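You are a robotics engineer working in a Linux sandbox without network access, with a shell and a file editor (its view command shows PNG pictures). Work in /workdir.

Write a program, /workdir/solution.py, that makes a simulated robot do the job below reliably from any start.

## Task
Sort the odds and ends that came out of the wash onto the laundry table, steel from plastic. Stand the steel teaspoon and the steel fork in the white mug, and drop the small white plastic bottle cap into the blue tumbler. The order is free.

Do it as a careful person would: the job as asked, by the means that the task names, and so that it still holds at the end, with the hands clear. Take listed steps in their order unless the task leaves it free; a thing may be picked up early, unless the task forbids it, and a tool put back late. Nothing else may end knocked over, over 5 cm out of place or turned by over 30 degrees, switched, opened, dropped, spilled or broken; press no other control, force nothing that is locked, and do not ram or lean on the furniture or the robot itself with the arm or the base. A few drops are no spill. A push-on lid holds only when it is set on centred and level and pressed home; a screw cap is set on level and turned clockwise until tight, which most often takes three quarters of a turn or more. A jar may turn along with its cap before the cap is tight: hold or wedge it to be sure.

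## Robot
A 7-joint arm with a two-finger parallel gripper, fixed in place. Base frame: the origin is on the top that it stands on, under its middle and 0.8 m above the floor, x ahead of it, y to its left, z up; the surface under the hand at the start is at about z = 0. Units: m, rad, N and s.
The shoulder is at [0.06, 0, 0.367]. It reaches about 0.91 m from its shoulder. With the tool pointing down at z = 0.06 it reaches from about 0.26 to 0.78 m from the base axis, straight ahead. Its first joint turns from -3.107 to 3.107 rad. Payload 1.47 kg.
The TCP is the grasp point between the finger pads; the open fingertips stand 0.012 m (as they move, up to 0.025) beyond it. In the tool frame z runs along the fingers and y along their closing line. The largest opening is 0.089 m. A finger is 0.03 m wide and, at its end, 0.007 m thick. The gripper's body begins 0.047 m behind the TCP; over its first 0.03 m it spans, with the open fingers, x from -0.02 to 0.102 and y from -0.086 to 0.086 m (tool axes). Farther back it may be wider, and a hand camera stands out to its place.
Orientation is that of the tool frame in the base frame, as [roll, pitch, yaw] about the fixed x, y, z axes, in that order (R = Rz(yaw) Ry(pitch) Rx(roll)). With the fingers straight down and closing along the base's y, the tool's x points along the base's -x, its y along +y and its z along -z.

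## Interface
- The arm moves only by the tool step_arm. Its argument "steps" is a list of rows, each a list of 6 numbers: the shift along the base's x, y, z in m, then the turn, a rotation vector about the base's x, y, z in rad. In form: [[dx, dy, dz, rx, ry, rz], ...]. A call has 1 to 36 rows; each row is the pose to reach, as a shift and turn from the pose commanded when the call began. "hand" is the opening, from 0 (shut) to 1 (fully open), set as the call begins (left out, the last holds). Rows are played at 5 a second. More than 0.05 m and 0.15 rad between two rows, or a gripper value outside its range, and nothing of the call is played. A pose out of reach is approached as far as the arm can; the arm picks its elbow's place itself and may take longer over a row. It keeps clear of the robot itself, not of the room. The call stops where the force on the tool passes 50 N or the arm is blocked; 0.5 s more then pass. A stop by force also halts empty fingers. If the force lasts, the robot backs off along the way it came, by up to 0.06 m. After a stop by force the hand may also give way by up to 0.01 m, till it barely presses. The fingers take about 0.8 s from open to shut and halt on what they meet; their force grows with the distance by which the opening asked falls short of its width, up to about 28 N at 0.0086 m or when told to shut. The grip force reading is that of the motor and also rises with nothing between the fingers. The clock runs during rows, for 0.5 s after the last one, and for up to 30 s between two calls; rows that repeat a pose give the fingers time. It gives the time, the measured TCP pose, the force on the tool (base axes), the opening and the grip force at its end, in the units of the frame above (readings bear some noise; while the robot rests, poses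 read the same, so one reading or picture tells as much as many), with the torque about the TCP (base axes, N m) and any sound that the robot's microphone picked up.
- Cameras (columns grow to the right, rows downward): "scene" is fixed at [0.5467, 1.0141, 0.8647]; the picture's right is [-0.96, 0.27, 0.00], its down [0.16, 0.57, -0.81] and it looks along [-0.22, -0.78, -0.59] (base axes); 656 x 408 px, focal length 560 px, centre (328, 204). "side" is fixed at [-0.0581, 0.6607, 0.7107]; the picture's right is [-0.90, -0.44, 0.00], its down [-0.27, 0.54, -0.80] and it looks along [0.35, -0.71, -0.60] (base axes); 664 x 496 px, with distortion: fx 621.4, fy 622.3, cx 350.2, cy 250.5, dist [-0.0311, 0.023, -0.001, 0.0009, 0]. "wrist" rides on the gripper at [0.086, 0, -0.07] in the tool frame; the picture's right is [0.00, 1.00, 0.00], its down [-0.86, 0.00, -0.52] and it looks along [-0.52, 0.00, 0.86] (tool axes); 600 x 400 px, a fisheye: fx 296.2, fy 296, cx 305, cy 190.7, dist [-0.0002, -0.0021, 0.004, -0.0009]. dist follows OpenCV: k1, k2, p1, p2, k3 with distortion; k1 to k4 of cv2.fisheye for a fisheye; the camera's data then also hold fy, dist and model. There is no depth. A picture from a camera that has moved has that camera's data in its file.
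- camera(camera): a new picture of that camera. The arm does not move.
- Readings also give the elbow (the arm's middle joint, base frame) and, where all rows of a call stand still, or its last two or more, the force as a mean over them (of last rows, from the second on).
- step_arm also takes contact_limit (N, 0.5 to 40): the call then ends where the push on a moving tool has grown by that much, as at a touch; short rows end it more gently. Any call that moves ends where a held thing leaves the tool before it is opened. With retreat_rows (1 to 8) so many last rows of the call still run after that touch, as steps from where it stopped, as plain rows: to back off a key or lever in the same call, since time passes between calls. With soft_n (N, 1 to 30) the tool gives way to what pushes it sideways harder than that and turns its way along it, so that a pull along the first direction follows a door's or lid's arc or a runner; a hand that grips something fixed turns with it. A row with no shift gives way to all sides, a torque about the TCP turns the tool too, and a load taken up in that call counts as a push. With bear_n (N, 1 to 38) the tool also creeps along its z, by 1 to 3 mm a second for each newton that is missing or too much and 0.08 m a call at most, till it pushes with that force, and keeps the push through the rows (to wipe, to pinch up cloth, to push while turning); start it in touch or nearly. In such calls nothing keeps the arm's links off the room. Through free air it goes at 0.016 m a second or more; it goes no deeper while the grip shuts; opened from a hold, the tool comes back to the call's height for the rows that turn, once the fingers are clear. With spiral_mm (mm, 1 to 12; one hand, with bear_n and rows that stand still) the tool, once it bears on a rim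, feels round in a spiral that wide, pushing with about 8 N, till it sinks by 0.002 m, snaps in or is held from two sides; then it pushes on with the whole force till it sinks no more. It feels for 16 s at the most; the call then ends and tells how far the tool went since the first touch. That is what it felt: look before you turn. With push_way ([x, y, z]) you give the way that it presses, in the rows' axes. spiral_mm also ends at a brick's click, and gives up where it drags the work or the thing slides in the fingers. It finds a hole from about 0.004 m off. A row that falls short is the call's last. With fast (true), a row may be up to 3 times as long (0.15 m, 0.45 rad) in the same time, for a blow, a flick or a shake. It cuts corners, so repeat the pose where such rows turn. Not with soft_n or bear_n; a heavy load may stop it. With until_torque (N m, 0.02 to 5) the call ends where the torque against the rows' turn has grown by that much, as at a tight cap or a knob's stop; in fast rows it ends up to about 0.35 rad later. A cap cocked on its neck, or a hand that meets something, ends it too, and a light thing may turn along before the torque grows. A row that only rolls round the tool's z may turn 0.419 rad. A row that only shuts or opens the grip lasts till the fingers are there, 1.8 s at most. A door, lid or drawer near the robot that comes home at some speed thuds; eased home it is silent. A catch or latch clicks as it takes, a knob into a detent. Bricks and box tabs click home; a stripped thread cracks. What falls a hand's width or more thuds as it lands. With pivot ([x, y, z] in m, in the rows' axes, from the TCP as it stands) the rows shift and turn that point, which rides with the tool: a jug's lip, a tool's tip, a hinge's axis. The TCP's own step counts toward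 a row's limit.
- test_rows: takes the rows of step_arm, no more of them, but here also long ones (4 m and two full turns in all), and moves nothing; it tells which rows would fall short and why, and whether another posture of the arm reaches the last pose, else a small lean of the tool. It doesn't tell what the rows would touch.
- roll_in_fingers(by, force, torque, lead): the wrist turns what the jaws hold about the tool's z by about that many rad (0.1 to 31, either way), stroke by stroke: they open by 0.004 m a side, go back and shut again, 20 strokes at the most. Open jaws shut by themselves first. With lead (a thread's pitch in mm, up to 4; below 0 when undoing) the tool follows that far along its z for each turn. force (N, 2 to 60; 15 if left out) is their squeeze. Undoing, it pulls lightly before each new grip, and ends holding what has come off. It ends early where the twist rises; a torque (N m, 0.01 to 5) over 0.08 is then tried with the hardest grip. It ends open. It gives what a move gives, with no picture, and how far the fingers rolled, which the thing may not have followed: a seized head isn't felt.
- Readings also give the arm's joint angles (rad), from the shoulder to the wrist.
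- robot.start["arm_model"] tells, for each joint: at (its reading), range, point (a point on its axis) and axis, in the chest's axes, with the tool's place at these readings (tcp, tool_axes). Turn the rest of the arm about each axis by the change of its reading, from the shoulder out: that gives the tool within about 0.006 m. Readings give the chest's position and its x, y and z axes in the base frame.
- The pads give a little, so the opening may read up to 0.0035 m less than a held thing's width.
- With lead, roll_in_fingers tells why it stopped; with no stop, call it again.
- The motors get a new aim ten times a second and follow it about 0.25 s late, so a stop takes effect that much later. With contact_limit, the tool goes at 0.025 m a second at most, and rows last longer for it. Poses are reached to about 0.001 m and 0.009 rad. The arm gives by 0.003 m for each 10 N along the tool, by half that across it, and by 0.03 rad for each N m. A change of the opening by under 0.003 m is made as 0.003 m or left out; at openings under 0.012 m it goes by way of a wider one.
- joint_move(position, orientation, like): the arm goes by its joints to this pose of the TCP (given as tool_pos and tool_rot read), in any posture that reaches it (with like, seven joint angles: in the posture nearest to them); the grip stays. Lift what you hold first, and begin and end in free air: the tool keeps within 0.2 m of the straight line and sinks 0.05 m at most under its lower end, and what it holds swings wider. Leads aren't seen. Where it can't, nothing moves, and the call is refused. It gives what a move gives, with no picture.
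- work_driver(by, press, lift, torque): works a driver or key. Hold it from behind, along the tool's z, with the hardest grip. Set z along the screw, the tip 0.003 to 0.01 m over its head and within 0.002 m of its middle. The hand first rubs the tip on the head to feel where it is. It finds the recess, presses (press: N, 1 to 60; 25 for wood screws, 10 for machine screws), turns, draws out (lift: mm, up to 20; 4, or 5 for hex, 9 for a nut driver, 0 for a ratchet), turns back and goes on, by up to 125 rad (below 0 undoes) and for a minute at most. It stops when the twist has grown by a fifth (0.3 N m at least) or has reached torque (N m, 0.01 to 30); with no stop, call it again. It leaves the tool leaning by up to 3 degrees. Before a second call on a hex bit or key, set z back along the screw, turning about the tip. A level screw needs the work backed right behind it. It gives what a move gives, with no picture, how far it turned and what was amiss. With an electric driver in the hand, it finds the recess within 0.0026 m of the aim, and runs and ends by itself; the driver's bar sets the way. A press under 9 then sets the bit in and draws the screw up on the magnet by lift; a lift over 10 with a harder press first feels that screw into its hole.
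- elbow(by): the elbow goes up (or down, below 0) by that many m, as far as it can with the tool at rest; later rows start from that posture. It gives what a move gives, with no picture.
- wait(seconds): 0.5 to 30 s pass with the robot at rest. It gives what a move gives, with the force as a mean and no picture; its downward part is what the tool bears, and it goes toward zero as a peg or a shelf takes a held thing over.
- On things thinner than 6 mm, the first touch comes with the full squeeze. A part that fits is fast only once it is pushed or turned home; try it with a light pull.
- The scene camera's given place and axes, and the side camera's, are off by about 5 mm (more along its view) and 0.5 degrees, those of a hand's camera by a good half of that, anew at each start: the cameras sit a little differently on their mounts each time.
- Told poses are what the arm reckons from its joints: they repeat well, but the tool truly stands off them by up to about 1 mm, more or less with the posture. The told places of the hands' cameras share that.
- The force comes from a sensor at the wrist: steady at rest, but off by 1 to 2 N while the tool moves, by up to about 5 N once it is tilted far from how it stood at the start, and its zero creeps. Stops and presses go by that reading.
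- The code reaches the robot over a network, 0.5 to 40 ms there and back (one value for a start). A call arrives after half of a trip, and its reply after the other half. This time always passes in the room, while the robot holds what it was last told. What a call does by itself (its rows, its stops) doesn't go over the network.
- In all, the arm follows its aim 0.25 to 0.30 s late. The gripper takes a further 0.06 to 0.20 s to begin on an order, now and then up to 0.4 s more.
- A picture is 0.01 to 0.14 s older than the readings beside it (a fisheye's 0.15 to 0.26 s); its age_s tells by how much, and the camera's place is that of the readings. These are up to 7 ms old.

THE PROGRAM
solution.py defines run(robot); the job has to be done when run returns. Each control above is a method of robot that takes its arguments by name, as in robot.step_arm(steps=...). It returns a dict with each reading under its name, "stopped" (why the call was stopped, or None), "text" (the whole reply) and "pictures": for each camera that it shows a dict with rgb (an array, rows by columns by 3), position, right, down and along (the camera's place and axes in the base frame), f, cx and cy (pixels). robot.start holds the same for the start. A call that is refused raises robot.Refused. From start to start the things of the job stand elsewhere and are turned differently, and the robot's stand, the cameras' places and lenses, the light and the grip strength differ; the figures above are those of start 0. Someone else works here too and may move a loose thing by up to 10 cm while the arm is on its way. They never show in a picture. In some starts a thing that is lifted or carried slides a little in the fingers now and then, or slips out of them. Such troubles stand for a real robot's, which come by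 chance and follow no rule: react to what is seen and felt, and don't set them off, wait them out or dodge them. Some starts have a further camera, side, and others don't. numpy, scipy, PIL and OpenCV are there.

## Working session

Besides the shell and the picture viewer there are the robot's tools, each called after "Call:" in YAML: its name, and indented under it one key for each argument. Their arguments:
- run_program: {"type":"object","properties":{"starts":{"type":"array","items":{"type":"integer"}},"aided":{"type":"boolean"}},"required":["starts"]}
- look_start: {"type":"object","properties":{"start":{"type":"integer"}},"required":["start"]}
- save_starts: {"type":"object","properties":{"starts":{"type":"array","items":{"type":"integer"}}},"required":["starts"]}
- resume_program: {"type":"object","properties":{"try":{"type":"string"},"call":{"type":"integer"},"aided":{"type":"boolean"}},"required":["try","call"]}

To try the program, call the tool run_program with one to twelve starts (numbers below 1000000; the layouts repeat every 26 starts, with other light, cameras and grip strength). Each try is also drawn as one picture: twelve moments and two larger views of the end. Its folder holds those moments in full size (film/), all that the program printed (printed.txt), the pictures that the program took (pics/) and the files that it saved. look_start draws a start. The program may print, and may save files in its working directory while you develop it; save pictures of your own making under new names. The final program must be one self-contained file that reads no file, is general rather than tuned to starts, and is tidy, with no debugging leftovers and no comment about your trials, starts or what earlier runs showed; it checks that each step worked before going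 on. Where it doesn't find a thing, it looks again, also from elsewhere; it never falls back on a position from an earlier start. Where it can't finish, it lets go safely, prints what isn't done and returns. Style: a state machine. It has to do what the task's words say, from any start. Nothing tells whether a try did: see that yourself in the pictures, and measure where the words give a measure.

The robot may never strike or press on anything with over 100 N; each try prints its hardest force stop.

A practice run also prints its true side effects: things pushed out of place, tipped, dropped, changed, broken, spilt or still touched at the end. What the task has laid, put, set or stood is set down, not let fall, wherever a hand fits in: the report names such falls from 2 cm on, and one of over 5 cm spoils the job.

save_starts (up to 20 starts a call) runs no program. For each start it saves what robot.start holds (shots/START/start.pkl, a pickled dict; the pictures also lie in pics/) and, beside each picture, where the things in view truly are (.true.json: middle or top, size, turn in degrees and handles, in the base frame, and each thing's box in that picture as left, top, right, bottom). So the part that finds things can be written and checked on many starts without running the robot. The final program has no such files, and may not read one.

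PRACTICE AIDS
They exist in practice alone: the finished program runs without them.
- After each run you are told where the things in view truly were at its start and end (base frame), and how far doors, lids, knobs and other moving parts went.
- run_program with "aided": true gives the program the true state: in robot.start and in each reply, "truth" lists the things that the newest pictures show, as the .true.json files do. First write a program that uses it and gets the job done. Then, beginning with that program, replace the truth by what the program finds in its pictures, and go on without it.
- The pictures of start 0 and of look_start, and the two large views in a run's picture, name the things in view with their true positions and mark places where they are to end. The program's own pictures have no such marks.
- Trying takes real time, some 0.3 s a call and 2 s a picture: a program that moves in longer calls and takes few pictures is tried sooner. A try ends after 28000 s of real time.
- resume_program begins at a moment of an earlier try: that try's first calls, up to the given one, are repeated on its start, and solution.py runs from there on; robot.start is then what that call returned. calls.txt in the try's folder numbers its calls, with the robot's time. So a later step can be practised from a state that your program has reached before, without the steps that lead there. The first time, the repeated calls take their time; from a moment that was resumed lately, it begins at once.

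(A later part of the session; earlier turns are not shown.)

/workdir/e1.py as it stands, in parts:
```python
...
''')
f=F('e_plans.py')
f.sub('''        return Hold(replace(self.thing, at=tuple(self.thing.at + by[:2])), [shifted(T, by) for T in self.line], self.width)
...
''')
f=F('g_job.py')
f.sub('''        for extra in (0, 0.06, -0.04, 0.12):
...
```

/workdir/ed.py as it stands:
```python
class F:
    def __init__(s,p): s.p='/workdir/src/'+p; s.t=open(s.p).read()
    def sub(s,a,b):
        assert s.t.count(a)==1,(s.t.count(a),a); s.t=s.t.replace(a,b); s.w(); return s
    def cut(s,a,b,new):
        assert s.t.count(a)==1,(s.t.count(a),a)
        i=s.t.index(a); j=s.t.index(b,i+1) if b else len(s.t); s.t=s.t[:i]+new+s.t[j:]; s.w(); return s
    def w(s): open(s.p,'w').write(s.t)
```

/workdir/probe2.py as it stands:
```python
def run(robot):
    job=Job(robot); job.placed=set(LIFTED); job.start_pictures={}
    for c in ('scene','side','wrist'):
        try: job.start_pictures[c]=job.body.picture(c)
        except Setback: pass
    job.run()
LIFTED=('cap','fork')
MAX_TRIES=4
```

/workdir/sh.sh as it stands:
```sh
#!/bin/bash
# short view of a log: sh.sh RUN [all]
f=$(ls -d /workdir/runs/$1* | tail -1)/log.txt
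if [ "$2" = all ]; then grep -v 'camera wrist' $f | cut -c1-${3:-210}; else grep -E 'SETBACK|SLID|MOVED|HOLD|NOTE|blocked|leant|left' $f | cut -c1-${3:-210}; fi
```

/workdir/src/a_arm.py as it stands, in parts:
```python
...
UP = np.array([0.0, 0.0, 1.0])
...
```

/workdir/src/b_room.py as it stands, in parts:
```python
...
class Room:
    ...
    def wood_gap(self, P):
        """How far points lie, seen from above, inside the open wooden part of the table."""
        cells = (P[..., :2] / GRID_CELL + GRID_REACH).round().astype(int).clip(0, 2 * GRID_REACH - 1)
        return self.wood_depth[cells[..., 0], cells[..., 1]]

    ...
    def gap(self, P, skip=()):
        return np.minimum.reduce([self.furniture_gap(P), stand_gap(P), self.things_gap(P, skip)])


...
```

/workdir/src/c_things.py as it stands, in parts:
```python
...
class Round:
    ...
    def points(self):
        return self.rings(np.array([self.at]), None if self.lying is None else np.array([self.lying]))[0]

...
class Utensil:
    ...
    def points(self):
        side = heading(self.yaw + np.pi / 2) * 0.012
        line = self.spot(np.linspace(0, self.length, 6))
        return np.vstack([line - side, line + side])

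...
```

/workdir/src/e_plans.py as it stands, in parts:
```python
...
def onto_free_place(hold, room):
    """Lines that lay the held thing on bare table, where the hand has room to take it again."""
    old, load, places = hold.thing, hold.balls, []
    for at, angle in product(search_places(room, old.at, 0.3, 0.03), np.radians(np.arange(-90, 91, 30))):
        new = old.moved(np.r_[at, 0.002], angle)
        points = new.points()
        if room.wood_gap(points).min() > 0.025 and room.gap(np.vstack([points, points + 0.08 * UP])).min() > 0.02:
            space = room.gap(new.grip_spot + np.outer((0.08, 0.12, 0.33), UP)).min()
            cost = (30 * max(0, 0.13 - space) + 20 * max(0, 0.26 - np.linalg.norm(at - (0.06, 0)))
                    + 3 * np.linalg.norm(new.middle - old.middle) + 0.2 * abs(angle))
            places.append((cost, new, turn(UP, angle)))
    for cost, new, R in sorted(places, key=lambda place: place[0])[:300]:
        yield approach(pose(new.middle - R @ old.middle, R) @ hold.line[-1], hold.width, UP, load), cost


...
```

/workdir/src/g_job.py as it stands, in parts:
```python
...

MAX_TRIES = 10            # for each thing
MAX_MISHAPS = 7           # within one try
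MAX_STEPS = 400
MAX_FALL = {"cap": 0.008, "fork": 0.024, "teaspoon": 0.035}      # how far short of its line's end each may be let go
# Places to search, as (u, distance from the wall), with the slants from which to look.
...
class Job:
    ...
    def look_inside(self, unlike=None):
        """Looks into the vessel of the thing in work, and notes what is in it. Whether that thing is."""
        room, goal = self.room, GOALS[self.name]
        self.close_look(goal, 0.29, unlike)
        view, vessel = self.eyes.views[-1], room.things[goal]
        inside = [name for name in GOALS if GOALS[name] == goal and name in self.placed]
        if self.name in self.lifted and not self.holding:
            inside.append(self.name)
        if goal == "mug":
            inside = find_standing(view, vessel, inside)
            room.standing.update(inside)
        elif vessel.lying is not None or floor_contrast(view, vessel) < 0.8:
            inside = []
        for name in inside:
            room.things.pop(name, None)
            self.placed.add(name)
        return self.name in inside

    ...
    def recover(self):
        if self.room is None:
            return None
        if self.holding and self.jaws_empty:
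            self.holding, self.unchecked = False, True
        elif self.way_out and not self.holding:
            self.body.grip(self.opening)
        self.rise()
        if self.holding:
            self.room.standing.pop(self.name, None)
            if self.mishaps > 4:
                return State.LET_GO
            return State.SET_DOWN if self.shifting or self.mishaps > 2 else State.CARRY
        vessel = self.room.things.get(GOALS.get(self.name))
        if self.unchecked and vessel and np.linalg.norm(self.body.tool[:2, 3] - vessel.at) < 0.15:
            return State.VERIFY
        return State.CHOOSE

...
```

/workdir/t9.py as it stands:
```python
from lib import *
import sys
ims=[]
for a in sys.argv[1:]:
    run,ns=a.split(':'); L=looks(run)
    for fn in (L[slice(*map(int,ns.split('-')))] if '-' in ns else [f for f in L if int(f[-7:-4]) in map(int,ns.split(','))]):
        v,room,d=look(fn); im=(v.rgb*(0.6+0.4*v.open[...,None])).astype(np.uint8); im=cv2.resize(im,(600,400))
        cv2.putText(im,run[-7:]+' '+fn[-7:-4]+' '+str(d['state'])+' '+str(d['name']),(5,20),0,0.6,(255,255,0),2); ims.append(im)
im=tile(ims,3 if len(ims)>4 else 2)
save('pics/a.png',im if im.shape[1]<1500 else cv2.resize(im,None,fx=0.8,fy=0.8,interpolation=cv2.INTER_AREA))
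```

View /workdir/pics/a.png

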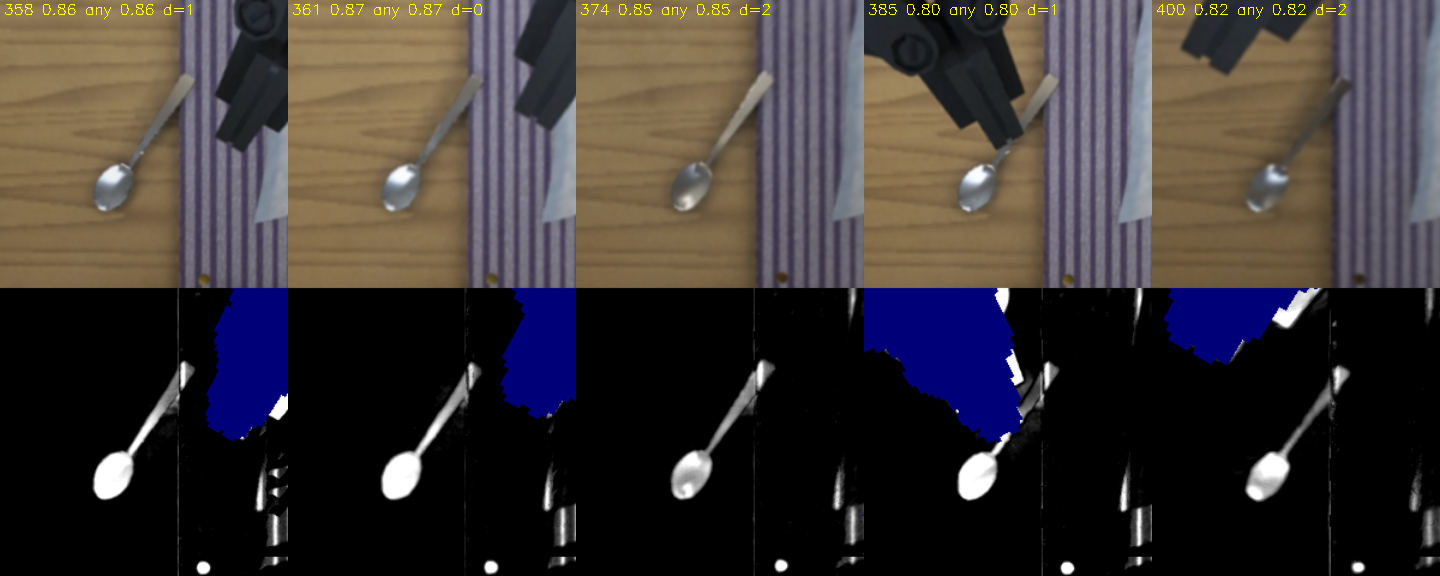

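```bash
cd /workdir && python - <<'E'
from ed import F
f=F('g_job.py')
f.sub('''MAX_TRIES = 10            # for each thing
MAX_MISHAPS = 7           # within one try
MAX_STEPS = 400
''','''MAX_TRIES = 12            # for each thing
SLIP_SHARE = 0.25         # how much of a try a slip uses up, since it is no fault of the plan
MAX_MISHAPS = 7           # within one try
MAX_STEPS = 900
''')
f.sub('''        if self.name in self.lifted and not self.holding:
            inside.append(self.name)
''','''        on_table = self.name in room.things and room.things[self.name].sightings and room.things[self.name].score > 0.82
        if self.name in self.lifted and not self.holding and not on_table:
            inside.append(self.name)
''')
f.sub('''            self.holding, self.unchecked = False, True
''','''            self.holding, self.unchecked = False, True
            self.tries[self.name] -= 1 - SLIP_SHARE
''')
f=F('e_plans.py')
f.sub('''        points = new.points()
        if room.wood_gap(points).min() > 0.025 and room.gap(np.vstack([points, points + 0.08 * UP])).min() > 0.02:
''','''        points = new.points()
        border = room.wood_gap(points).min()
        if border > 0.025 and room.gap(np.vstack([points, points + 0.08 * UP])).min() > 0.02:
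''')
f.sub('''                    + 3 * np.linalg.norm(new.middle - old.middle) + 0.2 * abs(angle))''','''                    + 10 * max(0, 0.08 - border) + 3 * np.linalg.norm(new.middle - old.middle) + 0.2 * abs(angle))''')
E
python build.py devlog.py probe2.py; tail -3 runs/039_start2008/calls.txt; OMP_NUM_THREADS=1 python t9.py 039_start2006:55 030_start21:115
```

```text
398 625.3 s camera
399 627.5 s wait
400 627.5 s camera
```

View /workdir/pics/a.png

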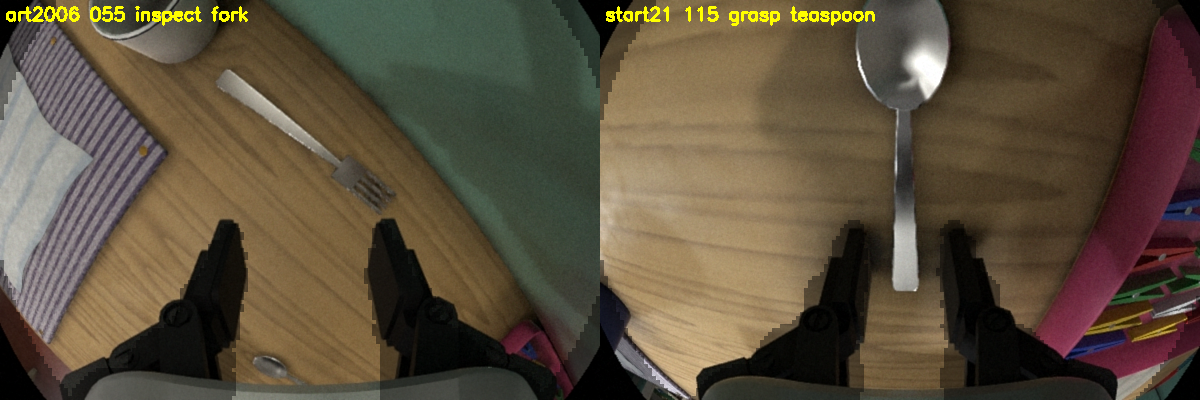

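Call:
resume_program:
  try: "039_start2008"
  call: 400
  aided: true

```text
start 2008: the program ran to its end; ended at 972 s after 211 calls; force stops 0; side effects: teaspoon was dropped, not set down; picture: runs/040_start2008/film.png
truly, at the start (base frame, m): teaspoon middle [0.178, -0.282, 0.002], turned 66.0 degrees; mug top [0.304, -0.374, 0.004], turned 59.0 degrees; fork middle [0.253, -0.163, 0.002], turned 171.0 degrees; bottle cap middle [0.089, -0.194, 0.008], turned 110.0 degrees; plastic tumbler middle [0.208, -0.039, 0.053], turned 18.0 degrees; clothes peg middle [-0.046, -0.32, 0.009], turned -176.0 degrees; peg jaw middle [-0.046, -0.311, 0.009], turned to -0.0 degrees (shut 0.0, open 18.0); peg jaw middle [-0.046, -0.288, 0.009], turned to -0.0 degrees (shut 0.0, open 18.0); clothes peg middle [-0.046, -0.279, 0.009], turned 3.0 degrees; clothes peg middle [-0.046, -0.341, 0.009], turned 4.0 degrees; peg jaw middle [-0.046, -0.35, 0.009], turned to -0.0 degrees (shut 0.0, open 18.0); peg jaw middle [-0.046, -0.257, 0.009], turned to -0.0 degrees (shut 0.0, open 18.0); clothes peg middle [-0.046, -0.248, 0.009], turned 3.0 degrees; clothes peg middle [-0.046, -0.372, 0.009], turned -3.0 degrees; peg jaw middle [-0.046, -0.381, 0.009], turned to -0.0 degrees (shut 0.0, open 18.0); clothes peg middle [-0.046, -0.227, 0.009], turned -177.0 degrees
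truly, at the end (base frame, m): teaspoon middle [0.314, -0.376, 0.068], turned 14.0 degrees; mug top [0.304, -0.374, 0.004], turned 59.0 degrees; fork middle [0.299, -0.396, 0.081], turned 85.0 degrees; bottle cap middle [0.201, -0.042, 0.012], turned -120.0 degrees; plastic tumbler middle [0.209, -0.038, 0.053], turned 18.0 degrees; enamel mug middle [0.312, -0.361, 0.043], turned 59.0 degrees; clothes peg middle [-0.046, -0.227, 0.009], turned -177.0 degrees; peg jaw middle [-0.046, -0.218, 0.009], turned to -0.0 degrees (shut 0.0, open 18.0); clothes peg middle [-0.046, -0.248, 0.009], turned 3.0 degrees; peg jaw middle [-0.046, -0.257, 0.009], turned to -0.0 degrees (shut 0.0, open 18.0); clothes peg middle [-0.046, -0.279, 0.009], turned 3.0 degrees; peg jaw middle [-0.046, -0.288, 0.009], turned to -0.0 degrees (shut 0.0, open 18.0); peg jaw middle [-0.046, -0.311, 0.009], turned to -0.0 degrees (shut 0.0, open 18.0); clothes peg middle [-0.046, -0.32, 0.009], turned -176.0 degrees; clothes peg middle [-0.046, -0.341, 0.009], turned 4.0 degrees; peg jaw middle [-0.046, -0.35, 0.009], turned to -0.0 degrees (shut 0.0, open 18.0)
truly, parts that move: peg jaw turns from 0 (shut) to 18 (open) degrees: -0 at the start, -0 to -0 on the way, -0 at the end; peg jaw turns from 0 (shut) to 18 (open) degrees: -0 at the start, -0 to -0 on the way, -0 at the end; peg jaw turns from 0 (shut) to 18 (open) degrees: -0 at the start, -0 to -0 on the way, -0 at the end; peg jaw turns from 0 (shut) to 18 (open) degrees: -0 at the start, -0 to -0 on the way, -0 at the end; peg jaw turns from 0 (shut) to 18 (open) degrees: -0 at the start, -0 to -0 on the way, -0 at the end; peg jaw turns from 0 (shut) to 18 (open) degrees: -0 at the start, -0 to -0 on the way, -0 at the end; peg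 jaw turns from 0 (shut) to 18 (open) degrees: -0 at the start, -0 to -0 on the way, -0 at the end; peg jaw turns from 0 (shut) to 18 (open) degrees: -0 at the start, -0 to -0 on the way, -0 at the end
teaspoon, grasp: the jaws shut to 0.0000 m, not to 0.0120 m
teaspoon, grasp: the jaws shut to 0.0000 m, not to 0.0120 m
teaspoon, grasp: the hand did not arrive: stopped in row 5: the held thing left the tool; the commanded pose is now the measured one
teaspoon, grasp: the hand did not arrive: stopped in row 6: the held thing left the tool; the commanded pose is now the measured one
```

```bash
cd /workdir && ./sh.sh 040_start2008 | cut -c1-200; ./sh.sh 040_start2008 all | tail -42 | cut -c1-170; cat runs/040_start2008/printed.txt | tail
```

```text
   NOTE standing fork 0.49 lean 34 true lean 35 z 0.081 d=[ 0.2223 -0.3357  1.2737]
   HOLD pitch 0A w=0.0120 shift=False spine=[ 0.018  -0.      0.0228 -0.112   0.      0.0228]
   NOTE lies True
   MOVED teaspoon [0.401, -0.164, 0.007] -> [0.399, -0.162, 0.01] -130.0 0
SETBACK teaspoon grasp the jaws shut to 0.0000 m, not to 0.0120 m
   MOVED teaspoon [0.399, -0.162, 0.01] -> [0.393, -0.155, 0.007] -141.0 4
   NOTE standing fork 0.52 lean 35 true lean 35 z 0.081 d=[ 0.6565 -1.9876  0.3783]
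   HOLD pitch 0B w=0.0120 shift=False spine=[-0.018   0.      0.0228  0.112   0.      0.0228]
SETBACK teaspoon grasp the jaws shut to 0.0000 m, not to 0.0120 m
   NOTE standing fork 0.49 lean 34 true lean 35 z 0.081 d=[-0.1594 -0.6211  1.8438]
   HOLD pitch 20B w=0.0120 shift=False spine=[-0.0303  0.      0.0171  0.0919  0.      0.0616]
  73 step_arm  cl= t=756.1 p=[ 0.421  -0.1224  0.0788] f=[-1.2  0.  -0.6] m=[-0.03 -0.18  0.05] w=0.0 g=22.6  LEFT  off=[-18.9  -0.8  41.3] SLID
SETBACK teaspoon grasp the hand did not arrive: stopped in row 5: the held thing left the tool; the commanded pose is now the measured one
   NOTE standing fork 0.48 lean 36 true lean 35 z 0.081 d=[ 0.4967 -2.8997 -0.56  ]
   HOLD pitch 20B w=0.0120 shift=False spine=[-0.0256  0.      0.0188  0.0966  0.      0.0633]
  90 step_arm  cl= t=785.3 p=[ 0.4272 -0.1161  0.0899] f=[-1.5  0.  -0.3] m=[-0.03 -0.23  0.06] w=0.0 g=21.3  LEFT  off=[-27.9   2.5  49.9] SLID
SETBACK teaspoon grasp the hand did not arrive: stopped in row 6: the held thing left the tool; the commanded pose is now the measured one
   NOTE standing fork 0.48 lean 33 true lean 35 z 0.081 d=[-0.3916  0.2213  2.4325]
   HOLD pitch -10B w=0.0120 shift=False spine=[0.0028 0.     0.0249 0.1309 0.     0.0024]
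   NOTE lies True
  110 step_arm  cl= t=817.7 p=[ 0.4412 -0.0957  0.0854] f=[-1.4  0.1 -0.4] m=[-0.01 -0.25 -0.01] w=0.0 g=22.5  LEFT  off=[ 3.6 -0.3 52.3] SLID
SETBACK teaspoon grasp the hand did not arrive: stopped in row 6: the held thing left the tool; the commanded pose is now the measured one
   NOTE standing fork 0.51 lean 35 true lean 35 z 0.081 d=[-0.3977 -1.8546  1.174 ]
   HOLD pitch 20B w=0.0120 shift=False spine=[-0.0303  0.      0.0171  0.0919  0.      0.0616]
  130 joint_move  cl= t=854.8 p=[ 0.387  -0.2319  0.1812] f=[-1.5  0.  -0.7] m=[-0.03 -0.18  0.1 ] w=0.0099 g=28.2 dq=0.03   off=[-1.2  0.8  4. ] SLID
SETBACK teaspoon deliver it got stuck on its way into the mug
  152 step_arm  cl=2.5 t=886.3 p=[ 0.3582 -0.1182  0.0288] f=[-1.5  0.1  0.2] m=[-0.05 -0.22  0.09] w=0.0099 g=27.9  TOUCH  off=[2.4 0.2 0.2] SLID
   NOTE standing fork 0.48 lean 33 true lean 35 z 0.081 d=[-0.5068  0.0065  2.278 ]
   HOLD pitch -10B w=0.0120 shift=False spine=[ 0.0087  0.      0.0239  0.1368 -0.      0.0013]
   NOTE lies True
   NOTE standing fork 0.51 lean 36 true lean 34 z 0.081 d=[ 1.1211 -1.9258 -0.3304]
   NOTE standing spoon 0.28 lean 12 true lean 11 z 0.068 d=[0.7625 1.0165 1.5348]
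  166 joint_move  cl= t=910.4 p=[ 0.363  -0.0955  0.1454] f=[-1.7 -0.3 -0.4] m=[ 0.03 -0.27  0.03] w=0.0328 g=0.1 dq=0.01  
  167 joint_move  cl= t=911.9 p=[ 0.363  -0.0957  0.146 ] f=[-1.7  0.  -0.4] m=[ 0.   -0.28 -0.02] w=0.0328 g=0.1 dq=0.07  
   OBS tumb 0.98 e=4 d=2.7 | mug 0.92 e=3 d=0.8 ears3 | teas 0.93 e=3 d=1.0 dy=0 0.5s [ 2.3 -1.   5.4 -0.7  3.7  1.9] wall 0.448 -89.8 tray 0.013 0.194
   HOLD pitch -10B w=0.0120 shift=False spine=[ 0.0087  0.      0.0239  0.1368 -0.      0.0013]
STATE grasp teaspoon [602s]
  170 step_arm  cl=3.5 t=918.6 p=[ 0.3639 -0.0952  0.0334] f=[-1.7 -0.1 -0.2] m=[ 0.   -0.28 -0.01] w=0.0328 g=0.1   
  171 step_arm  cl=2.5 t=919.9 p=[ 0.3625 -0.0953  0.0284] f=[-1.7 -0.2  0. ] m=[ 0.   -0.27 -0.01] w=0.0328 g=0.1   
  172 step_arm  cl= t=921.3 p=[ 0.3625 -0.0952  0.0276] f=[-1.8 -0.2 -0.3] m=[ 0.02 -0.3  -0.02] w=0.0328 g=0.0   
  173 step_arm  cl= t=922.6 p=[ 0.3625 -0.0952  0.0273] f=[-2.1  0.1  2.2] m=[-0.02 -0.32 -0.02] w=0.0328 g=0.0   
   NOTE lies True
  176 step_arm 0.0 cl= t=925.6 p=[ 0.3625 -0.095   0.0276] f=[-2.  -1.2  2.6] m=[-0.01 -0.28 -0.01] w=0.0099 g=28.0   
  177 step_arm  cl= t=928.4 p=[ 0.3625 -0.0941  0.1441] f=[-1.6 -0.4 -0.6] m=[ 0.08 -0.27 -0.01] w=0.0099 g=27.6    off=[-1.2 -0.4  0.2]
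STATE carry teaspoon [631s]
   ROUTE careful 3 dq=3.1 0.1s
  178 joint_move  cl= t=931.1 p=[ 0.3775 -0.2062  0.1789] f=[-1.7 -0.2 -0.7] m=[ 0.04 -0.27 -0.03] w=0.0099 g=27.7 dq=0.02   off=[-1.4 -0.6  0.5]
  179 joint_move  cl= t=933.1 p=[ 0.3777 -0.2325  0.1836] f=[-1.7  0.  -0.9] m=[ 0.01 -0.23 -0.03] w=0.0099 g=28.3 dq=0.05   off=[-1.  -0.3 -0.2]
  180 joint_move  cl= t=934.4 p=[ 0.3728 -0.2747  0.202 ] f=[-1.8  0.  -0.7] m=[-0.02 -0.17  0.03] w=0.0099 g=27.7 dq=0.00   off=[-1.4 -0.3 -0. ]
  181 joint_move  cl= t=935.6 p=[ 0.3793 -0.3174  0.2417] f=[-1.6 -0.3 -0.6] m=[ 0.   -0.1   0.02] w=0.0099 g=27.8 dq=0.00   off=[-0.8 -0.4  0. ]
  182 joint_move  cl= t=936.8 p=[ 0.4004 -0.3415  0.2979] f=[-1.7 -0.2 -0.7] m=[-0.05 -0.02  0.08] w=0.0099 g=28.0 dq=0.01   off=[-0.8 -0.9  0.1]
  183 joint_move  cl= t=937.7 p=[ 0.3262 -0.3745  0.2568] f=[-1.4  0.  -0.8] m=[-0.06  0.07  0.08] w=0.0099 g=28.4 dq=0.00   off=[-1.  -0.8 -0.2]
  185 camera scene cl= t=938.7 p=[ 0.3261 -0.3744  0.2567] f=[-1.6 -0.2 -1. ] m=[-0.06  0.09  0.05] w=0.0099 g=27.8    off=[-1.1 -0.6 -0.1]
  187 camera side cl= t=939.8 p=[ 0.3261 -0.3744  0.2567] f=[-1.7 -0.2 -0.9] m=[-0.05  0.09  0.06] w=0.0099 g=28.4    off=[-1.1 -0.6 -0.1]
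STATE deliver teaspoon [664s]
  190 step_arm  cl=3.5 t=945.8 p=[ 0.3267 -0.3731  0.1577] f=[-2.  -0.3 -0.9] m=[-0.06  0.08  0.06] w=0.0099 g=27.9    off=[-1.1 -0.5  0.5]
  191 step_arm  cl=2.5 t=949.1 p=[ 0.3267 -0.3739  0.1403] f=[-1.7 -0.5 -0.6] m=[-0.09  0.11  0.05] w=0.0099 g=28.7  TOUCH  off=[-1.5 -0.3  0.5]
  193 camera scene cl= t=950.1 p=[ 0.3267 -0.3739  0.1403] f=[-1.7 -0.4 -0.6] m=[-0.08  0.1   0.04] w=0.0099 g=27.6    off=[-1.5 -0.3  0.5]
  195 camera side cl= t=951.2 p=[ 0.3267 -0.3739  0.1403] f=[-1.7 -0.3 -0.6] m=[-0.07  0.1   0.06] w=0.0099 g=27.7    off=[-1.5 -0.3  0.5]
  198 step_arm 0.3707865168539326 cl= t=953.4 p=[ 0.3267 -0.3739  0.1402] f=[-1.7 -0.2 -0.8] m=[-0.06  0.1   0.06] w=0.0328 g=0.1    off=[-0.6 -1.2  0.3]
  200 step_arm  cl= t=957.1 p=[ 0.326  -0.3738  0.2576] f=[-1.9 -0.2 -1.1] m=[-0.07  0.14  0.07] w=0.0328 g=0.0   
STATE verify teaspoon [701s]
  201 joint_move  cl= t=959.4 p=[ 0.3606 -0.3206  0.2376] f=[-1.5 -0.3 -1.2] m=[ 0.04 -0.29  0.01] w=0.0328 g=0.0 dq=0.05  
  202 joint_move  cl= t=961.5 p=[ 0.2343 -0.346   0.2277] f=[-1.4  0.1 -0.7] m=[-0.05 -0.26  0.05] w=0.0328 g=0.1 dq=0.01  
   OBS tumb 0.98 e=4 d=2.6 | *mug 0.92 e=3 d=0.7 ears3 1.0s [ 2.3 -0.9  5.5 -0.7  3.7  1.9] wall 0.448 -89.8 tray 0.013 0.194
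   NOTE standing fork 0.51 lean 36 true lean 34 z 0.081 d=[ 1.1211 -1.9258 -0.3304]
   NOTE standing spoon 0.28 lean 12 true lean 11 z 0.068 d=[0.7625 1.0165 1.5348]
STATE choose teaspoon [712s]
STATE review teaspoon [712s]
  205 joint_move  cl= t=966.5 p=[ 0.1292 -0.2488  0.196 ] f=[-1.7  0.  -0.6] m=[-0.01 -0.28 -0.02] w=0.0328 g=0.0 dq=0.08  
  206 joint_move  cl= t=968.4 p=[ 0.1657 -0.2544  0.2698] f=[-1.6 -0.2 -0.8] m=[ 0.03 -0.29 -0.01] w=0.0328 g=0.1 dq=0.01  
  207 joint_move  cl= t=969.8 p=[ 0.2141 -0.2241  0.3229] f=[-1.9 -0.2 -0.7] m=[ 0.02 -0.33 -0.02] w=0.0328 g=0.1 dq=0.11  
   OBS *tumb 0.89 e=4 d=2.4 | *mug 0.92 e=3 d=0.5 ears3 0.2s [ 2.3 -0.9  5.5 -0.8  3.7  2. ] wall 0.448 -89.8 tray 0.013 0.194
   OBS *tumb 0.89 e=4 d=2.2 | *mug 0.92 e=3 d=0.4 ears3 2.2s [ 2.3 -0.9  5.5 -0.8  3.7  2. ] wall 0.446 -90.0 tray 0.014 0.195
teaspoon, grasp: the jaws shut to 0.0000 m, not to 0.0120 m
teaspoon, grasp: the jaws shut to 0.0000 m, not to 0.0120 m
teaspoon, grasp: the hand did not arrive: stopped in row 5: the held thing left the tool; the commanded pose is now the measured one
teaspoon, grasp: the hand did not arrive: stopped in row 6: the held thing left the tool; the commanded pose is now the measured one
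```

```bash
cd /workdir && grep -E 'LEFT|MOVED' runs/039_start2008/log.txt | cut -c1-230; echo; grep -E 'LEFT|MOVED' runs/039_start2007/log.txt runs/039_start2012/log.txt| cut -c20-230
```

```text
  78 step_arm  cl= t=114.1 p=[ 0.3262 -0.1747  0.0686] f=[-0.4  0.   0.3] m=[ 0.   -0.06  0.01] w=0.0 g=22.4  LEFT  off=[ 0.5 -0.3 43.9] SLID
  154 joint_move  cl= t=233.2 p=[ 0.293  -0.3446  0.2467] f=[-0.6  0.1  0.3] m=[-0.01 -0.08  0.03] w=0.0 g=22.3 dq=0.02 LEFT  off=[-127.5    2.2  219.9] SLID heard: thud
  179 joint_move  cl= t=277.7 p=[ 0.3267 -0.317   0.2014] f=[-0.5  0.1  0.6] m=[-0.01 -0.11  0.02] w=0.0 g=22.7 dq=0.11 LEFT  off=[-53.9 -45.7 153.5] SLID heard: thud
  232 step_arm  cl= t=368.5 p=[ 0.3629 -0.1551  0.0673] f=[-0.7  0.1  0.3] m=[ 0.01 -0.12  0.01] w=0.0 g=20.9  LEFT  off=[-0.4  0.5 42.5] SLID
  256 step_arm  cl= t=409.1 p=[ 0.3596 -0.1652  0.1021] f=[-0.8  0.2 -0.1] m=[-0.02 -0.14  0.01] w=0.0 g=20.6  LEFT  off=[ 1.   3.  77.3] SLID
  279 joint_move  cl= t=447.8 p=[ 0.3468 -0.2435  0.2261] f=[-0.8 -0.1  0.2] m=[ 0.01 -0.14  0.02] w=0.0 g=22.6 dq=0.15 LEFT  off=[ 30.7  49.4 181.9] SLID heard: thud
  321 joint_move  cl= t=520.4 p=[ 0.3736 -0.3132  0.1821] f=[-0.9  0.1  0.2] m=[-0.02 -0.17  0.02] w=0.0 g=22.5 dq=0.01 LEFT  off=[136.4 -18.1 136.3] SLID heard: thud

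log.txt:  72 joint_move  cl= t=107.8 p=[ 0.2994 -0.3223  0.2437] f=[-0.3  0.5 -0.1] m=[-0.05  0.01  0.05] w=0.0 g=22.4 dq=0.04 LEFT  off=[  39.5 -227.1   56.7] SLID heard: thud
log.txt:   MOVED fork [0.322, -0.195, 0.011] -> [0.321, -0.192, 0.002] -14.0 0
log.txt:  73 joint_move  cl= t=108.7 p=[ 0.2994 -0.3223  0.2437] f=[-0.3  0.6  0. ] m=[-0.05  0.    0.05] w=0.0 g=22.8 dq=1.10 LEFT 
log.txt:  98 joint_move  cl= t=152.1 p=[ 0.2595 -0.3341  0.271 ] f=[ 0.   0.5 -0.5] m=[-0.07  0.06  0.03] w=0.0 g=22.1 dq=0.07 LEFT  off=[-170.2  222.7  118.6] SLID heard: thud
log.txt:  184 joint_move  cl= t=292.5 p=[ 0.5124 -0.357   0.2467] f=[0.1 0.7 0.5] m=[-0.03  0.04 -0.04] w=0.0 g=22.8 dq=0.08 LEFT  off=[ -58.  -107.1  177.8] SLID
log.txt:  69 step_arm  cl= t=102.6 p=[0.2295 0.2489 0.137 ] f=[0.  0.1 0.1] m=[ 0.   -0.01 -0.01] w=0.0 g=20.5  LEFT  off=[  3.1   2.5 112. ] SLID
log.txt:  91 step_arm  cl= t=140.6 p=[0.2197 0.2449 0.0708] f=[-0.3  0.  -0.2] m=[-0.01 -0.05  0.  ] w=0.0 g=22.9  LEFT  off=[ 1.   0.4 46. ] SLID
log.txt:  165 step_arm  cl=3.5 t=255.9 p=[0.2776 0.1921 0.0906] f=[ 0.1  0.3 -0.2] m=[-0.05  0.01  0.02] w=0.0 g=22.8  LEFT  off=[15.1 -1.8 60.9] SLID
log.txt:  192 step_arm  cl= t=303.9 p=[0.2623 0.2276 0.1329] f=[-0.2  0.1  0. ] m=[-0.02 -0.03  0.  ] w=0.0 g=23.1  LEFT  off=[-19.5   0.5 104. ] SLID heard: thud
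```

```bash
cd /workdir && printf 'def run(robot):\n    robot.wait(seconds=3)\n' > idle.py && cp idle.py solution.py
```

```text
(no output)
```

Call:
resume_program:
  try: "039_start2008"
  call: 257
  aided: true

```text
start 2008: the program ran to its end; ended at 414 s after 1 calls; force stops 0; side effects: none; picture: runs/041_start2008/film.png
truly, at the start (base frame, m): teaspoon middle [0.178, -0.282, 0.002], turned 66.0 degrees; mug top [0.304, -0.374, 0.004], turned 59.0 degrees; fork middle [0.253, -0.163, 0.002], turned 171.0 degrees; bottle cap middle [0.089, -0.194, 0.008], turned 110.0 degrees; plastic tumbler middle [0.208, -0.039, 0.053], turned 18.0 degrees; clothes peg middle [-0.046, -0.32, 0.009], turned -176.0 degrees; peg jaw middle [-0.046, -0.311, 0.009], turned to -0.0 degrees (shut 0.0, open 18.0); peg jaw middle [-0.046, -0.288, 0.009], turned to -0.0 degrees (shut 0.0, open 18.0); clothes peg middle [-0.046, -0.279, 0.009], turned 3.0 degrees; clothes peg middle [-0.046, -0.341, 0.009], turned 4.0 degrees; peg jaw middle [-0.046, -0.35, 0.009], turned to -0.0 degrees (shut 0.0, open 18.0); peg jaw middle [-0.046, -0.257, 0.009], turned to -0.0 degrees (shut 0.0, open 18.0); clothes peg middle [-0.046, -0.248, 0.009], turned 3.0 degrees; clothes peg middle [-0.046, -0.372, 0.009], turned -3.0 degrees; peg jaw middle [-0.046, -0.381, 0.009], turned to -0.0 degrees (shut 0.0, open 18.0); clothes peg middle [-0.046, -0.227, 0.009], turned -177.0 degrees
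truly, at the end (base frame, m): teaspoon middle [0.377, -0.114, 0.002], turned 79.0 degrees; mug top [0.304, -0.374, 0.004], turned 59.0 degrees; fork middle [0.302, -0.395, 0.081], turned 87.0 degrees; bottle cap middle [0.201, -0.042, 0.012], turned -120.0 degrees; plastic tumbler middle [0.209, -0.038, 0.053], turned 18.0 degrees; enamel mug middle [0.312, -0.361, 0.043], turned 59.0 degrees; pillowcase middle [0.653, -0.088, 0.009], its own corners [[0.49, -0.229, 0.009], [0.788, -0.232, 0.015], [0.805, 0.034, 0.009], [0.506, 0.038, 0.011]], 100% lying open; peg jaw middle [-0.046, -0.218, 0.009], turned to -0.0 degrees (shut 0.0, open 18.0); clothes peg middle [-0.046, -0.227, 0.009], turned -177.0 degrees; clothes peg middle [-0.046, -0.248, 0.009], turned 3.0 degrees
truly, parts that move: peg jaw turns from 0 (shut) to 18 (open) degrees: -0 at the start, -0 to -0 on the way, -0 at the end; peg jaw turns from 0 (shut) to 18 (open) degrees: -0 at the start, -0 to -0 on the way, -0 at the end; peg jaw turns from 0 (shut) to 18 (open) degrees: -0 at the start, -0 to -0 on the way, -0 at the end; peg jaw turns from 0 (shut) to 18 (open) degrees: -0 at the start, -0 to -0 on the way, -0 at the end; peg jaw turns from 0 (shut) to 18 (open) degrees: -0 at the start, -0 to -0 on the way, -0 at the end; peg jaw turns from 0 (shut) to 18 (open) degrees: -0 at the start, -0 to -0 on the way, -0 at the end; peg jaw turns from 0 (shut) to 18 (open) degrees: -0 at the start, -0 to -0 on the way, -0 at the end; peg jaw turns from 0 (shut) to 18 (open) degrees: -0 at the start, -0 to -0 on the way, -0 at the end
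```

```bash
cd /workdir && cat solution.py && ./sh.sh 039_start2008 all | awk '/^  256 /,/^  33[0-9] /' | grep -vE 'OBS|NOTE' | cut -c1-190
```

```text
def run(robot):
    robot.wait(seconds=3)
  256 step_arm  cl= t=409.1 p=[ 0.3596 -0.1652  0.1021] f=[-0.8  0.2 -0.1] m=[-0.02 -0.14  0.01] w=0.0 g=20.6  LEFT  off=[ 1.   3.  77.3] SLID
SETBACK teaspoon grasp the hand did not arrive: stopped in row 8: the held thing left the tool; the commanded pose is now the measured one
STATE recover teaspoon [745s]
STATE choose teaspoon [745s]
STATE search teaspoon [745s]
  257 joint_move  cl= t=410.9 p=[ 0.3268 -0.1417  0.2349] f=[-0.8  0.3  0.1] m=[-0.04 -0.13 -0.03] w=0.0 g=20.9 dq=0.00  
STATE aim teaspoon [750s]
  260 joint_move  cl= t=414.4 p=[ 0.2504 -0.3418  0.233 ] f=[-0.7  0.2  0.5] m=[-0.04 -0.1   0.  ] w=0.0 g=20.2 dq=0.02  
STATE inspect teaspoon [757s]
  263 joint_move  cl= t=419.2 p=[ 0.4044 -0.1685  0.1526] f=[-1.   0.2  0.3] m=[-0.05 -0.18 -0.04] w=0.0 g=20.8 dq=0.01  
STATE approach teaspoon [765s]
  266 step_arm 0.3707865168539326 cl= t=421.8 p=[ 0.4038 -0.1691  0.1531] f=[-0.8 -0.1  0.3] m=[ 0.   -0.16 -0.04] w=0.0328 g=0.0   
  267 joint_move  cl= t=428.6 p=[ 0.3674 -0.1603  0.1436] f=[-0.8  0.   0.5] m=[ 0.01 -0.15  0.01] w=0.0328 g=0.0 dq=0.09  
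   HOLD pitch 0B w=0.0120 shift=False spine=[-0.018   0.      0.0228  0.112   0.      0.0228]
STATE grasp teaspoon [782s]
  270 step_arm  cl=3.5 t=435.4 p=[ 0.3675 -0.1619  0.0321] f=[-0.6  0.   0.5] m=[ 0.01 -0.12  0.01] w=0.0328 g=0.1   
  271 step_arm  cl=2.5 t=436.9 p=[ 0.3672 -0.1607  0.0263] f=[-0.8  0.2  0.2] m=[-0.02 -0.15  0.01] w=0.0328 g=0.0   
  272 step_arm  cl= t=438.2 p=[ 0.3672 -0.1609  0.0249] f=[-0.8  0.3  0.4] m=[-0.04 -0.15  0.01] w=0.0328 g=0.1   
  273 step_arm  cl= t=439.6 p=[ 0.3673 -0.1609  0.0248] f=[-1.1  0.4  3.1] m=[-0.01 -0.08  0.  ] w=0.0332 g=0.0   
  276 step_arm 0.0 cl= t=441.8 p=[ 0.3679 -0.1603  0.0251] f=[-1.   1.1  3.9] m=[-0.07 -0.12  0.  ] w=0.0099 g=27.6   
  277 step_arm  cl= t=444.6 p=[ 0.3671 -0.1616  0.1428] f=[-0.8  0.3  0.2] m=[-0.06 -0.15  0.01] w=0.0099 g=27.8    off=[-0.5 -0.5 -0.2]
STATE carry teaspoon [801s]
   ROUTE careful 3 dq=2.4 0.1s
  278 joint_move  cl= t=446.5 p=[ 0.3636 -0.1954  0.1774] f=[-1.   0.1  0. ] m=[-0.03 -0.19  0.02] w=0.0099 g=27.7 dq=0.08   off=[0.1 0.  0.1]
  279 joint_move  cl= t=447.8 p=[ 0.3468 -0.2435  0.2261] f=[-0.8 -0.1  0.2] m=[ 0.01 -0.14  0.02] w=0.0 g=22.6 dq=0.15 LEFT  off=[ 30.7  49.4 181.9] SLID heard: thud
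SETBACK teaspoon carry the arm did not arrive: the held thing left the tool; the commanded pose is now the measured one
STATE recover teaspoon [808s]
STATE verify teaspoon [808s]
  280 joint_move  cl= t=449.8 p=[ 0.3359 -0.2748  0.2256] f=[-0.9  0.1  0.3] m=[ 0.   -0.16  0.04] w=0.0 g=22.5 dq=0.06  
  281 joint_move  cl= t=451.4 p=[ 0.3212 -0.3003  0.2286] f=[-1.1  0.3  0. ] m=[-0.04 -0.18  0.06] w=0.0 g=22.2 dq=0.08  
  282 joint_move  cl= t=453.1 p=[ 0.3045 -0.3197  0.2357] f=[-0.7  0.2  0.2] m=[-0.02 -0.13  0.05] w=0.0 g=21.7 dq=0.01  
  285 joint_move  cl= t=458.3 p=[ 0.2987 -0.3273  0.2374] f=[-0.9  0.1  0.1] m=[-0.01 -0.17  0.05] w=0.0 g=22.0 dq=0.07  
  286 joint_move  cl= t=460.1 p=[ 0.2937 -0.3338  0.2384] f=[-0.6  0.6  0.4] m=[-0.07 -0.12  0.02] w=0.0 g=21.9 dq=0.04  
  287 joint_move  cl= t=461.8 p=[ 0.2915 -0.3401  0.24  ] f=[-0.5  0.3  0.3] m=[-0.04 -0.1   0.02] w=0.0 g=22.3 dq=0.09  
STATE choose teaspoon [836s]
STATE review teaspoon [836s]
  290 joint_move  cl= t=467.3 p=[ 0.2611 -0.2512  0.3236] f=[-0.9  0.1 -0.2] m=[-0.02 -0.15 -0.04] w=0.0 g=22.0 dq=0.06  
STATE choose teaspoon [850s]
STATE search teaspoon [850s]
STATE aim teaspoon [850s]
  295 joint_move  cl= t=475.3 p=[ 0.2594 -0.275   0.2905] f=[-0.9  0.1  0.3] m=[-0.02 -0.16  0.  ] w=0.0 g=22.2 dq=0.01  
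  296 joint_move  cl= t=477.2 p=[ 0.2702 -0.2946  0.2653] f=[-0.4  0.1  0.3] m=[-0.02 -0.1   0.01] w=0.0 g=21.8 dq=0.10  
  297 joint_move  cl= t=479.1 p=[ 0.2926 -0.3075  0.2441] f=[-0.7  0.1  0.2] m=[-0.01 -0.15  0.03] w=0.0 g=22.1 dq=0.08  
  298 joint_move  cl= t=480.5 p=[ 0.3102 -0.3198  0.2393] f=[-0.8  0.1  0.2] m=[-0.02 -0.14  0.04] w=0.0 g=22.3 dq=0.08  
  299 joint_move  cl= t=481.9 p=[ 0.3315 -0.3271  0.2355] f=[-0.7  0.4 -0.1] m=[-0.06 -0.13  0.07] w=0.0 g=22.5 dq=0.15  
STATE inspect teaspoon [871s]
  302 joint_move  cl= t=486.6 p=[ 0.4051 -0.2311  0.1553] f=[-1.  -0.1  0.1] m=[ 0.   -0.17  0.02] w=0.0 g=21.5 dq=0.02  
STATE approach teaspoon [879s]
  305 step_arm 0.3707865168539326 cl= t=489.5 p=[ 0.4049 -0.2313  0.1553] f=[-0.8  0.2  0.4] m=[-0.03 -0.16  0.02] w=0.0328 g=0.1   
  306 joint_move  cl= t=494.7 p=[ 0.3889 -0.2384  0.1459] f=[-1.  -0.1  0.2] m=[ 0.01 -0.19  0.01] w=0.0328 g=0.1 dq=0.03  
  307 joint_move  cl= t=496.7 p=[ 0.3734 -0.2448  0.1419] f=[-0.9  0.2  0.5] m=[-0.03 -0.17  0.01] w=0.0328 g=0.2 dq=0.03  
  308 joint_move  cl= t=498.7 p=[ 0.3571 -0.2522  0.1416] f=[-0.8  0.2  0.2] m=[-0.03 -0.16  0.01] w=0.0328 g=0.1 dq=0.01  
  309 joint_move  cl= t=500.7 p=[ 0.3385 -0.2603  0.144 ] f=[-0.8  0.3  0.2] m=[-0.04 -0.16  0.02] w=0.0328 g=0.0 dq=0.04  
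   HOLD pitch 0B w=0.0120 shift=False spine=[-0.034   0.      0.0228  0.096   0.      0.0228]
STATE grasp teaspoon [900s]
  312 step_arm  cl=3.5 t=507.4 p=[ 0.3389 -0.2594  0.0317] f=[-1.   0.2  0.2] m=[-0.03 -0.18  0.01] w=0.0328 g=0.0   
  313 step_arm  cl=2.5 t=509.0 p=[ 0.3393 -0.2606  0.0256] f=[-1.1  0.1  0.3] m=[-0.02 -0.19  0.01] w=0.0328 g=0.0   
  314 step_arm  cl= t=510.3 p=[ 0.3392 -0.2604  0.0256] f=[-1.1  0.2  0.2] m=[-0.04 -0.2   0.02] w=0.0328 g=0.0   
  315 step_arm  cl= t=511.6 p=[ 0.3392 -0.2605  0.025 ] f=[-1.3  0.4  1.8] m=[-0.08 -0.24  0.02] w=0.0328 g=0.1   
  316 step_arm  cl= t=513.0 p=[ 0.3393 -0.2605  0.0249] f=[-1.5  0.9  3.4] m=[-0.1  -0.21  0.02] w=0.0328 g=0.1   
  319 step_arm 0.0 cl= t=515.2 p=[ 0.3389 -0.2609  0.0252] f=[-1.8  0.4  6. ] m=[-0.17 -0.06 -0.01] w=0.0099 g=28.0   
  320 step_arm  cl= t=518.0 p=[ 0.3389 -0.259   0.1423] f=[-1.   0.  -0.1] m=[-0.01 -0.18  0.01] w=0.0099 g=27.3    off=[ 0.4 -0.4  1.5]
STATE carry teaspoon [927s]
   ROUTE careful 4 dq=2.4 0.3s
  321 joint_move  cl= t=520.4 p=[ 0.3736 -0.3132  0.1821] f=[-0.9  0.1  0.2] m=[-0.02 -0.17  0.02] w=0.0 g=22.5 dq=0.01 LEFT  off=[136.4 -18.1 136.3] SLID heard: thud
SETBACK teaspoon carry the arm did not arrive: the held thing left the tool; the commanded pose is now the measured one
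STATE recover teaspoon [933s]
STATE verify teaspoon [933s]
  322 joint_move  cl= t=522.3 p=[ 0.2496 -0.3403  0.233 ] f=[-1.2  0.2  0.3] m=[-0.03 -0.18  0.02] w=0.0 g=22.5 dq=0.04  
  325 joint_move  cl= t=527.7 p=[ 0.2768 -0.3273  0.2191] f=[-1.3  0.3  0.2] m=[-0.04 -0.2   0.01] w=0.0 g=22.5 dq=0.00  
  326 joint_move  cl= t=529.5 p=[ 0.287  -0.3181  0.2043] f=[-1.   0.4  0.2] m=[-0.06 -0.17  0.  ] w=0.0 g=23.1 dq=0.08  
  327 joint_move  cl= t=531.1 p=[ 0.3065 -0.3217  0.2123] f=[-1.2  0.4  0. ] m=[-0.06 -0.22  0.  ] w=0.0 g=22.8 dq=0.05  
  328 joint_move  cl= t=532.8 p=[ 0.3236 -0.3302  0.2227] f=[-1.1  0.1  0.4] m=[-0.02 -0.2   0.03] w=0.0 g=22.8 dq=0.06  
  329 joint_move  cl= t=534.4 p=[ 0.342  -0.3441  0.2372] f=[-1.1  0.1  0.4] m=[-0.01 -0.2   0.03] w=0.0 g=22.2 dq=0.05  
SETBACK teaspoon verify it is not to be seen in the mug
STATE recover teaspoon [968s]
STATE choose teaspoon [968s]
STATE search teaspoon [968s]
  332 joint_move  cl= t=539.0 p=[ 0.398  -0.2025  0.2326] f=[-1.   0.   0.3] m=[ 0.   -0.18  0.04] w=0.0 g=22.8 dq=0.08  
```

Call:
resume_program:
  try: "039_start2008"
  call: 320
  aided: true

```text
start 2008: the program ran to its end; ended at 522 s after 1 calls; force stops 0; side effects: teaspoon was dropped, not set down; picture: runs/042_start2008/film.png
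truly, at the start (base frame, m): teaspoon middle [0.178, -0.282, 0.002], turned 66.0 degrees; mug top [0.304, -0.374, 0.004], turned 59.0 degrees; fork middle [0.253, -0.163, 0.002], turned 171.0 degrees; bottle cap middle [0.089, -0.194, 0.008], turned 110.0 degrees; plastic tumbler middle [0.208, -0.039, 0.053], turned 18.0 degrees; clothes peg middle [-0.046, -0.32, 0.009], turned -176.0 degrees; peg jaw middle [-0.046, -0.311, 0.009], turned to -0.0 degrees (shut 0.0, open 18.0); peg jaw middle [-0.046, -0.288, 0.009], turned to -0.0 degrees (shut 0.0, open 18.0); clothes peg middle [-0.046, -0.279, 0.009], turned 3.0 degrees; clothes peg middle [-0.046, -0.341, 0.009], turned 4.0 degrees; peg jaw middle [-0.046, -0.35, 0.009], turned to -0.0 degrees (shut 0.0, open 18.0); peg jaw middle [-0.046, -0.257, 0.009], turned to -0.0 degrees (shut 0.0, open 18.0); clothes peg middle [-0.046, -0.248, 0.009], turned 3.0 degrees; clothes peg middle [-0.046, -0.372, 0.009], turned -3.0 degrees; peg jaw middle [-0.046, -0.381, 0.009], turned to -0.0 degrees (shut 0.0, open 18.0); clothes peg middle [-0.046, -0.227, 0.009], turned -177.0 degrees
truly, at the end (base frame, m): teaspoon middle [0.524, -0.37, 0.002], turned -148.0 degrees; mug top [0.304, -0.374, 0.004], turned 59.0 degrees; fork middle [0.302, -0.395, 0.081], turned 87.0 degrees; plastic tumbler middle [0.209, -0.038, 0.053], turned 18.0 degrees; enamel mug middle [0.312, -0.361, 0.043], turned 59.0 degrees; pillowcase middle [0.653, -0.088, 0.009], its own corners [[0.49, -0.229, 0.009], [0.788, -0.232, 0.015], [0.805, 0.034, 0.009], [0.506, 0.038, 0.011]], 100% lying open; peg jaw middle [-0.046, -0.257, 0.009], turned to -0.0 degrees (shut 0.0, open 18.0); clothes peg middle [-0.046, -0.248, 0.009], turned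 3.0 degrees; clothes peg middle [-0.046, -0.279, 0.009], turned 3.0 degrees; peg jaw middle [-0.046, -0.288, 0.009], turned to -0.0 degrees (shut 0.0, open 18.0); clothes peg middle [-0.046, -0.227, 0.009], turned -177.0 degrees; peg jaw middle [-0.046, -0.218, 0.009], turned to -0.0 degrees (shut 0.0, open 18.0); peg jaw middle [-0.046, -0.311, 0.009], turned to -0.0 degrees (shut 0.0, open 18.0); clothes peg middle [-0.046, -0.32, 0.009], turned -176.0 degrees; clothes peg middle [-0.046, -0.341, 0.009], turned 4.0 degrees; peg jaw middle [-0.046, -0.35, 0.009], turned to -0.0 degrees (shut 0.0, open 18.0)
truly, parts that move: peg jaw turns from 0 (shut) to 18 (open) degrees: -0 at the start, -0 to -0 on the way, -0 at the end; peg jaw turns from 0 (shut) to 18 (open) degrees: -0 at the start, -0 to -0 on the way, -0 at the end; peg jaw turns from 0 (shut) to 18 (open) degrees: -0 at the start, -0 to -0 on the way, -0 at the end; peg jaw turns from 0 (shut) to 18 (open) degrees: -0 at the start, -0 to -0 on the way, -0 at the end; peg jaw turns from 0 (shut) to 18 (open) degrees: -0 at the start, -0 to -0 on the way, -0 at the end; peg jaw turns from 0 (shut) to 18 (open) degrees: -0 at the start, -0 to -0 on the way, -0 at the end; peg jaw turns from 0 (shut) to 18 (open) degrees: -0 at the start, -0 to -0 on the way, -0 at the end; peg jaw turns from 0 (shut) to 18 (open) degrees: -0 at the start, -0 to -0 on the way, -0 at the end
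```

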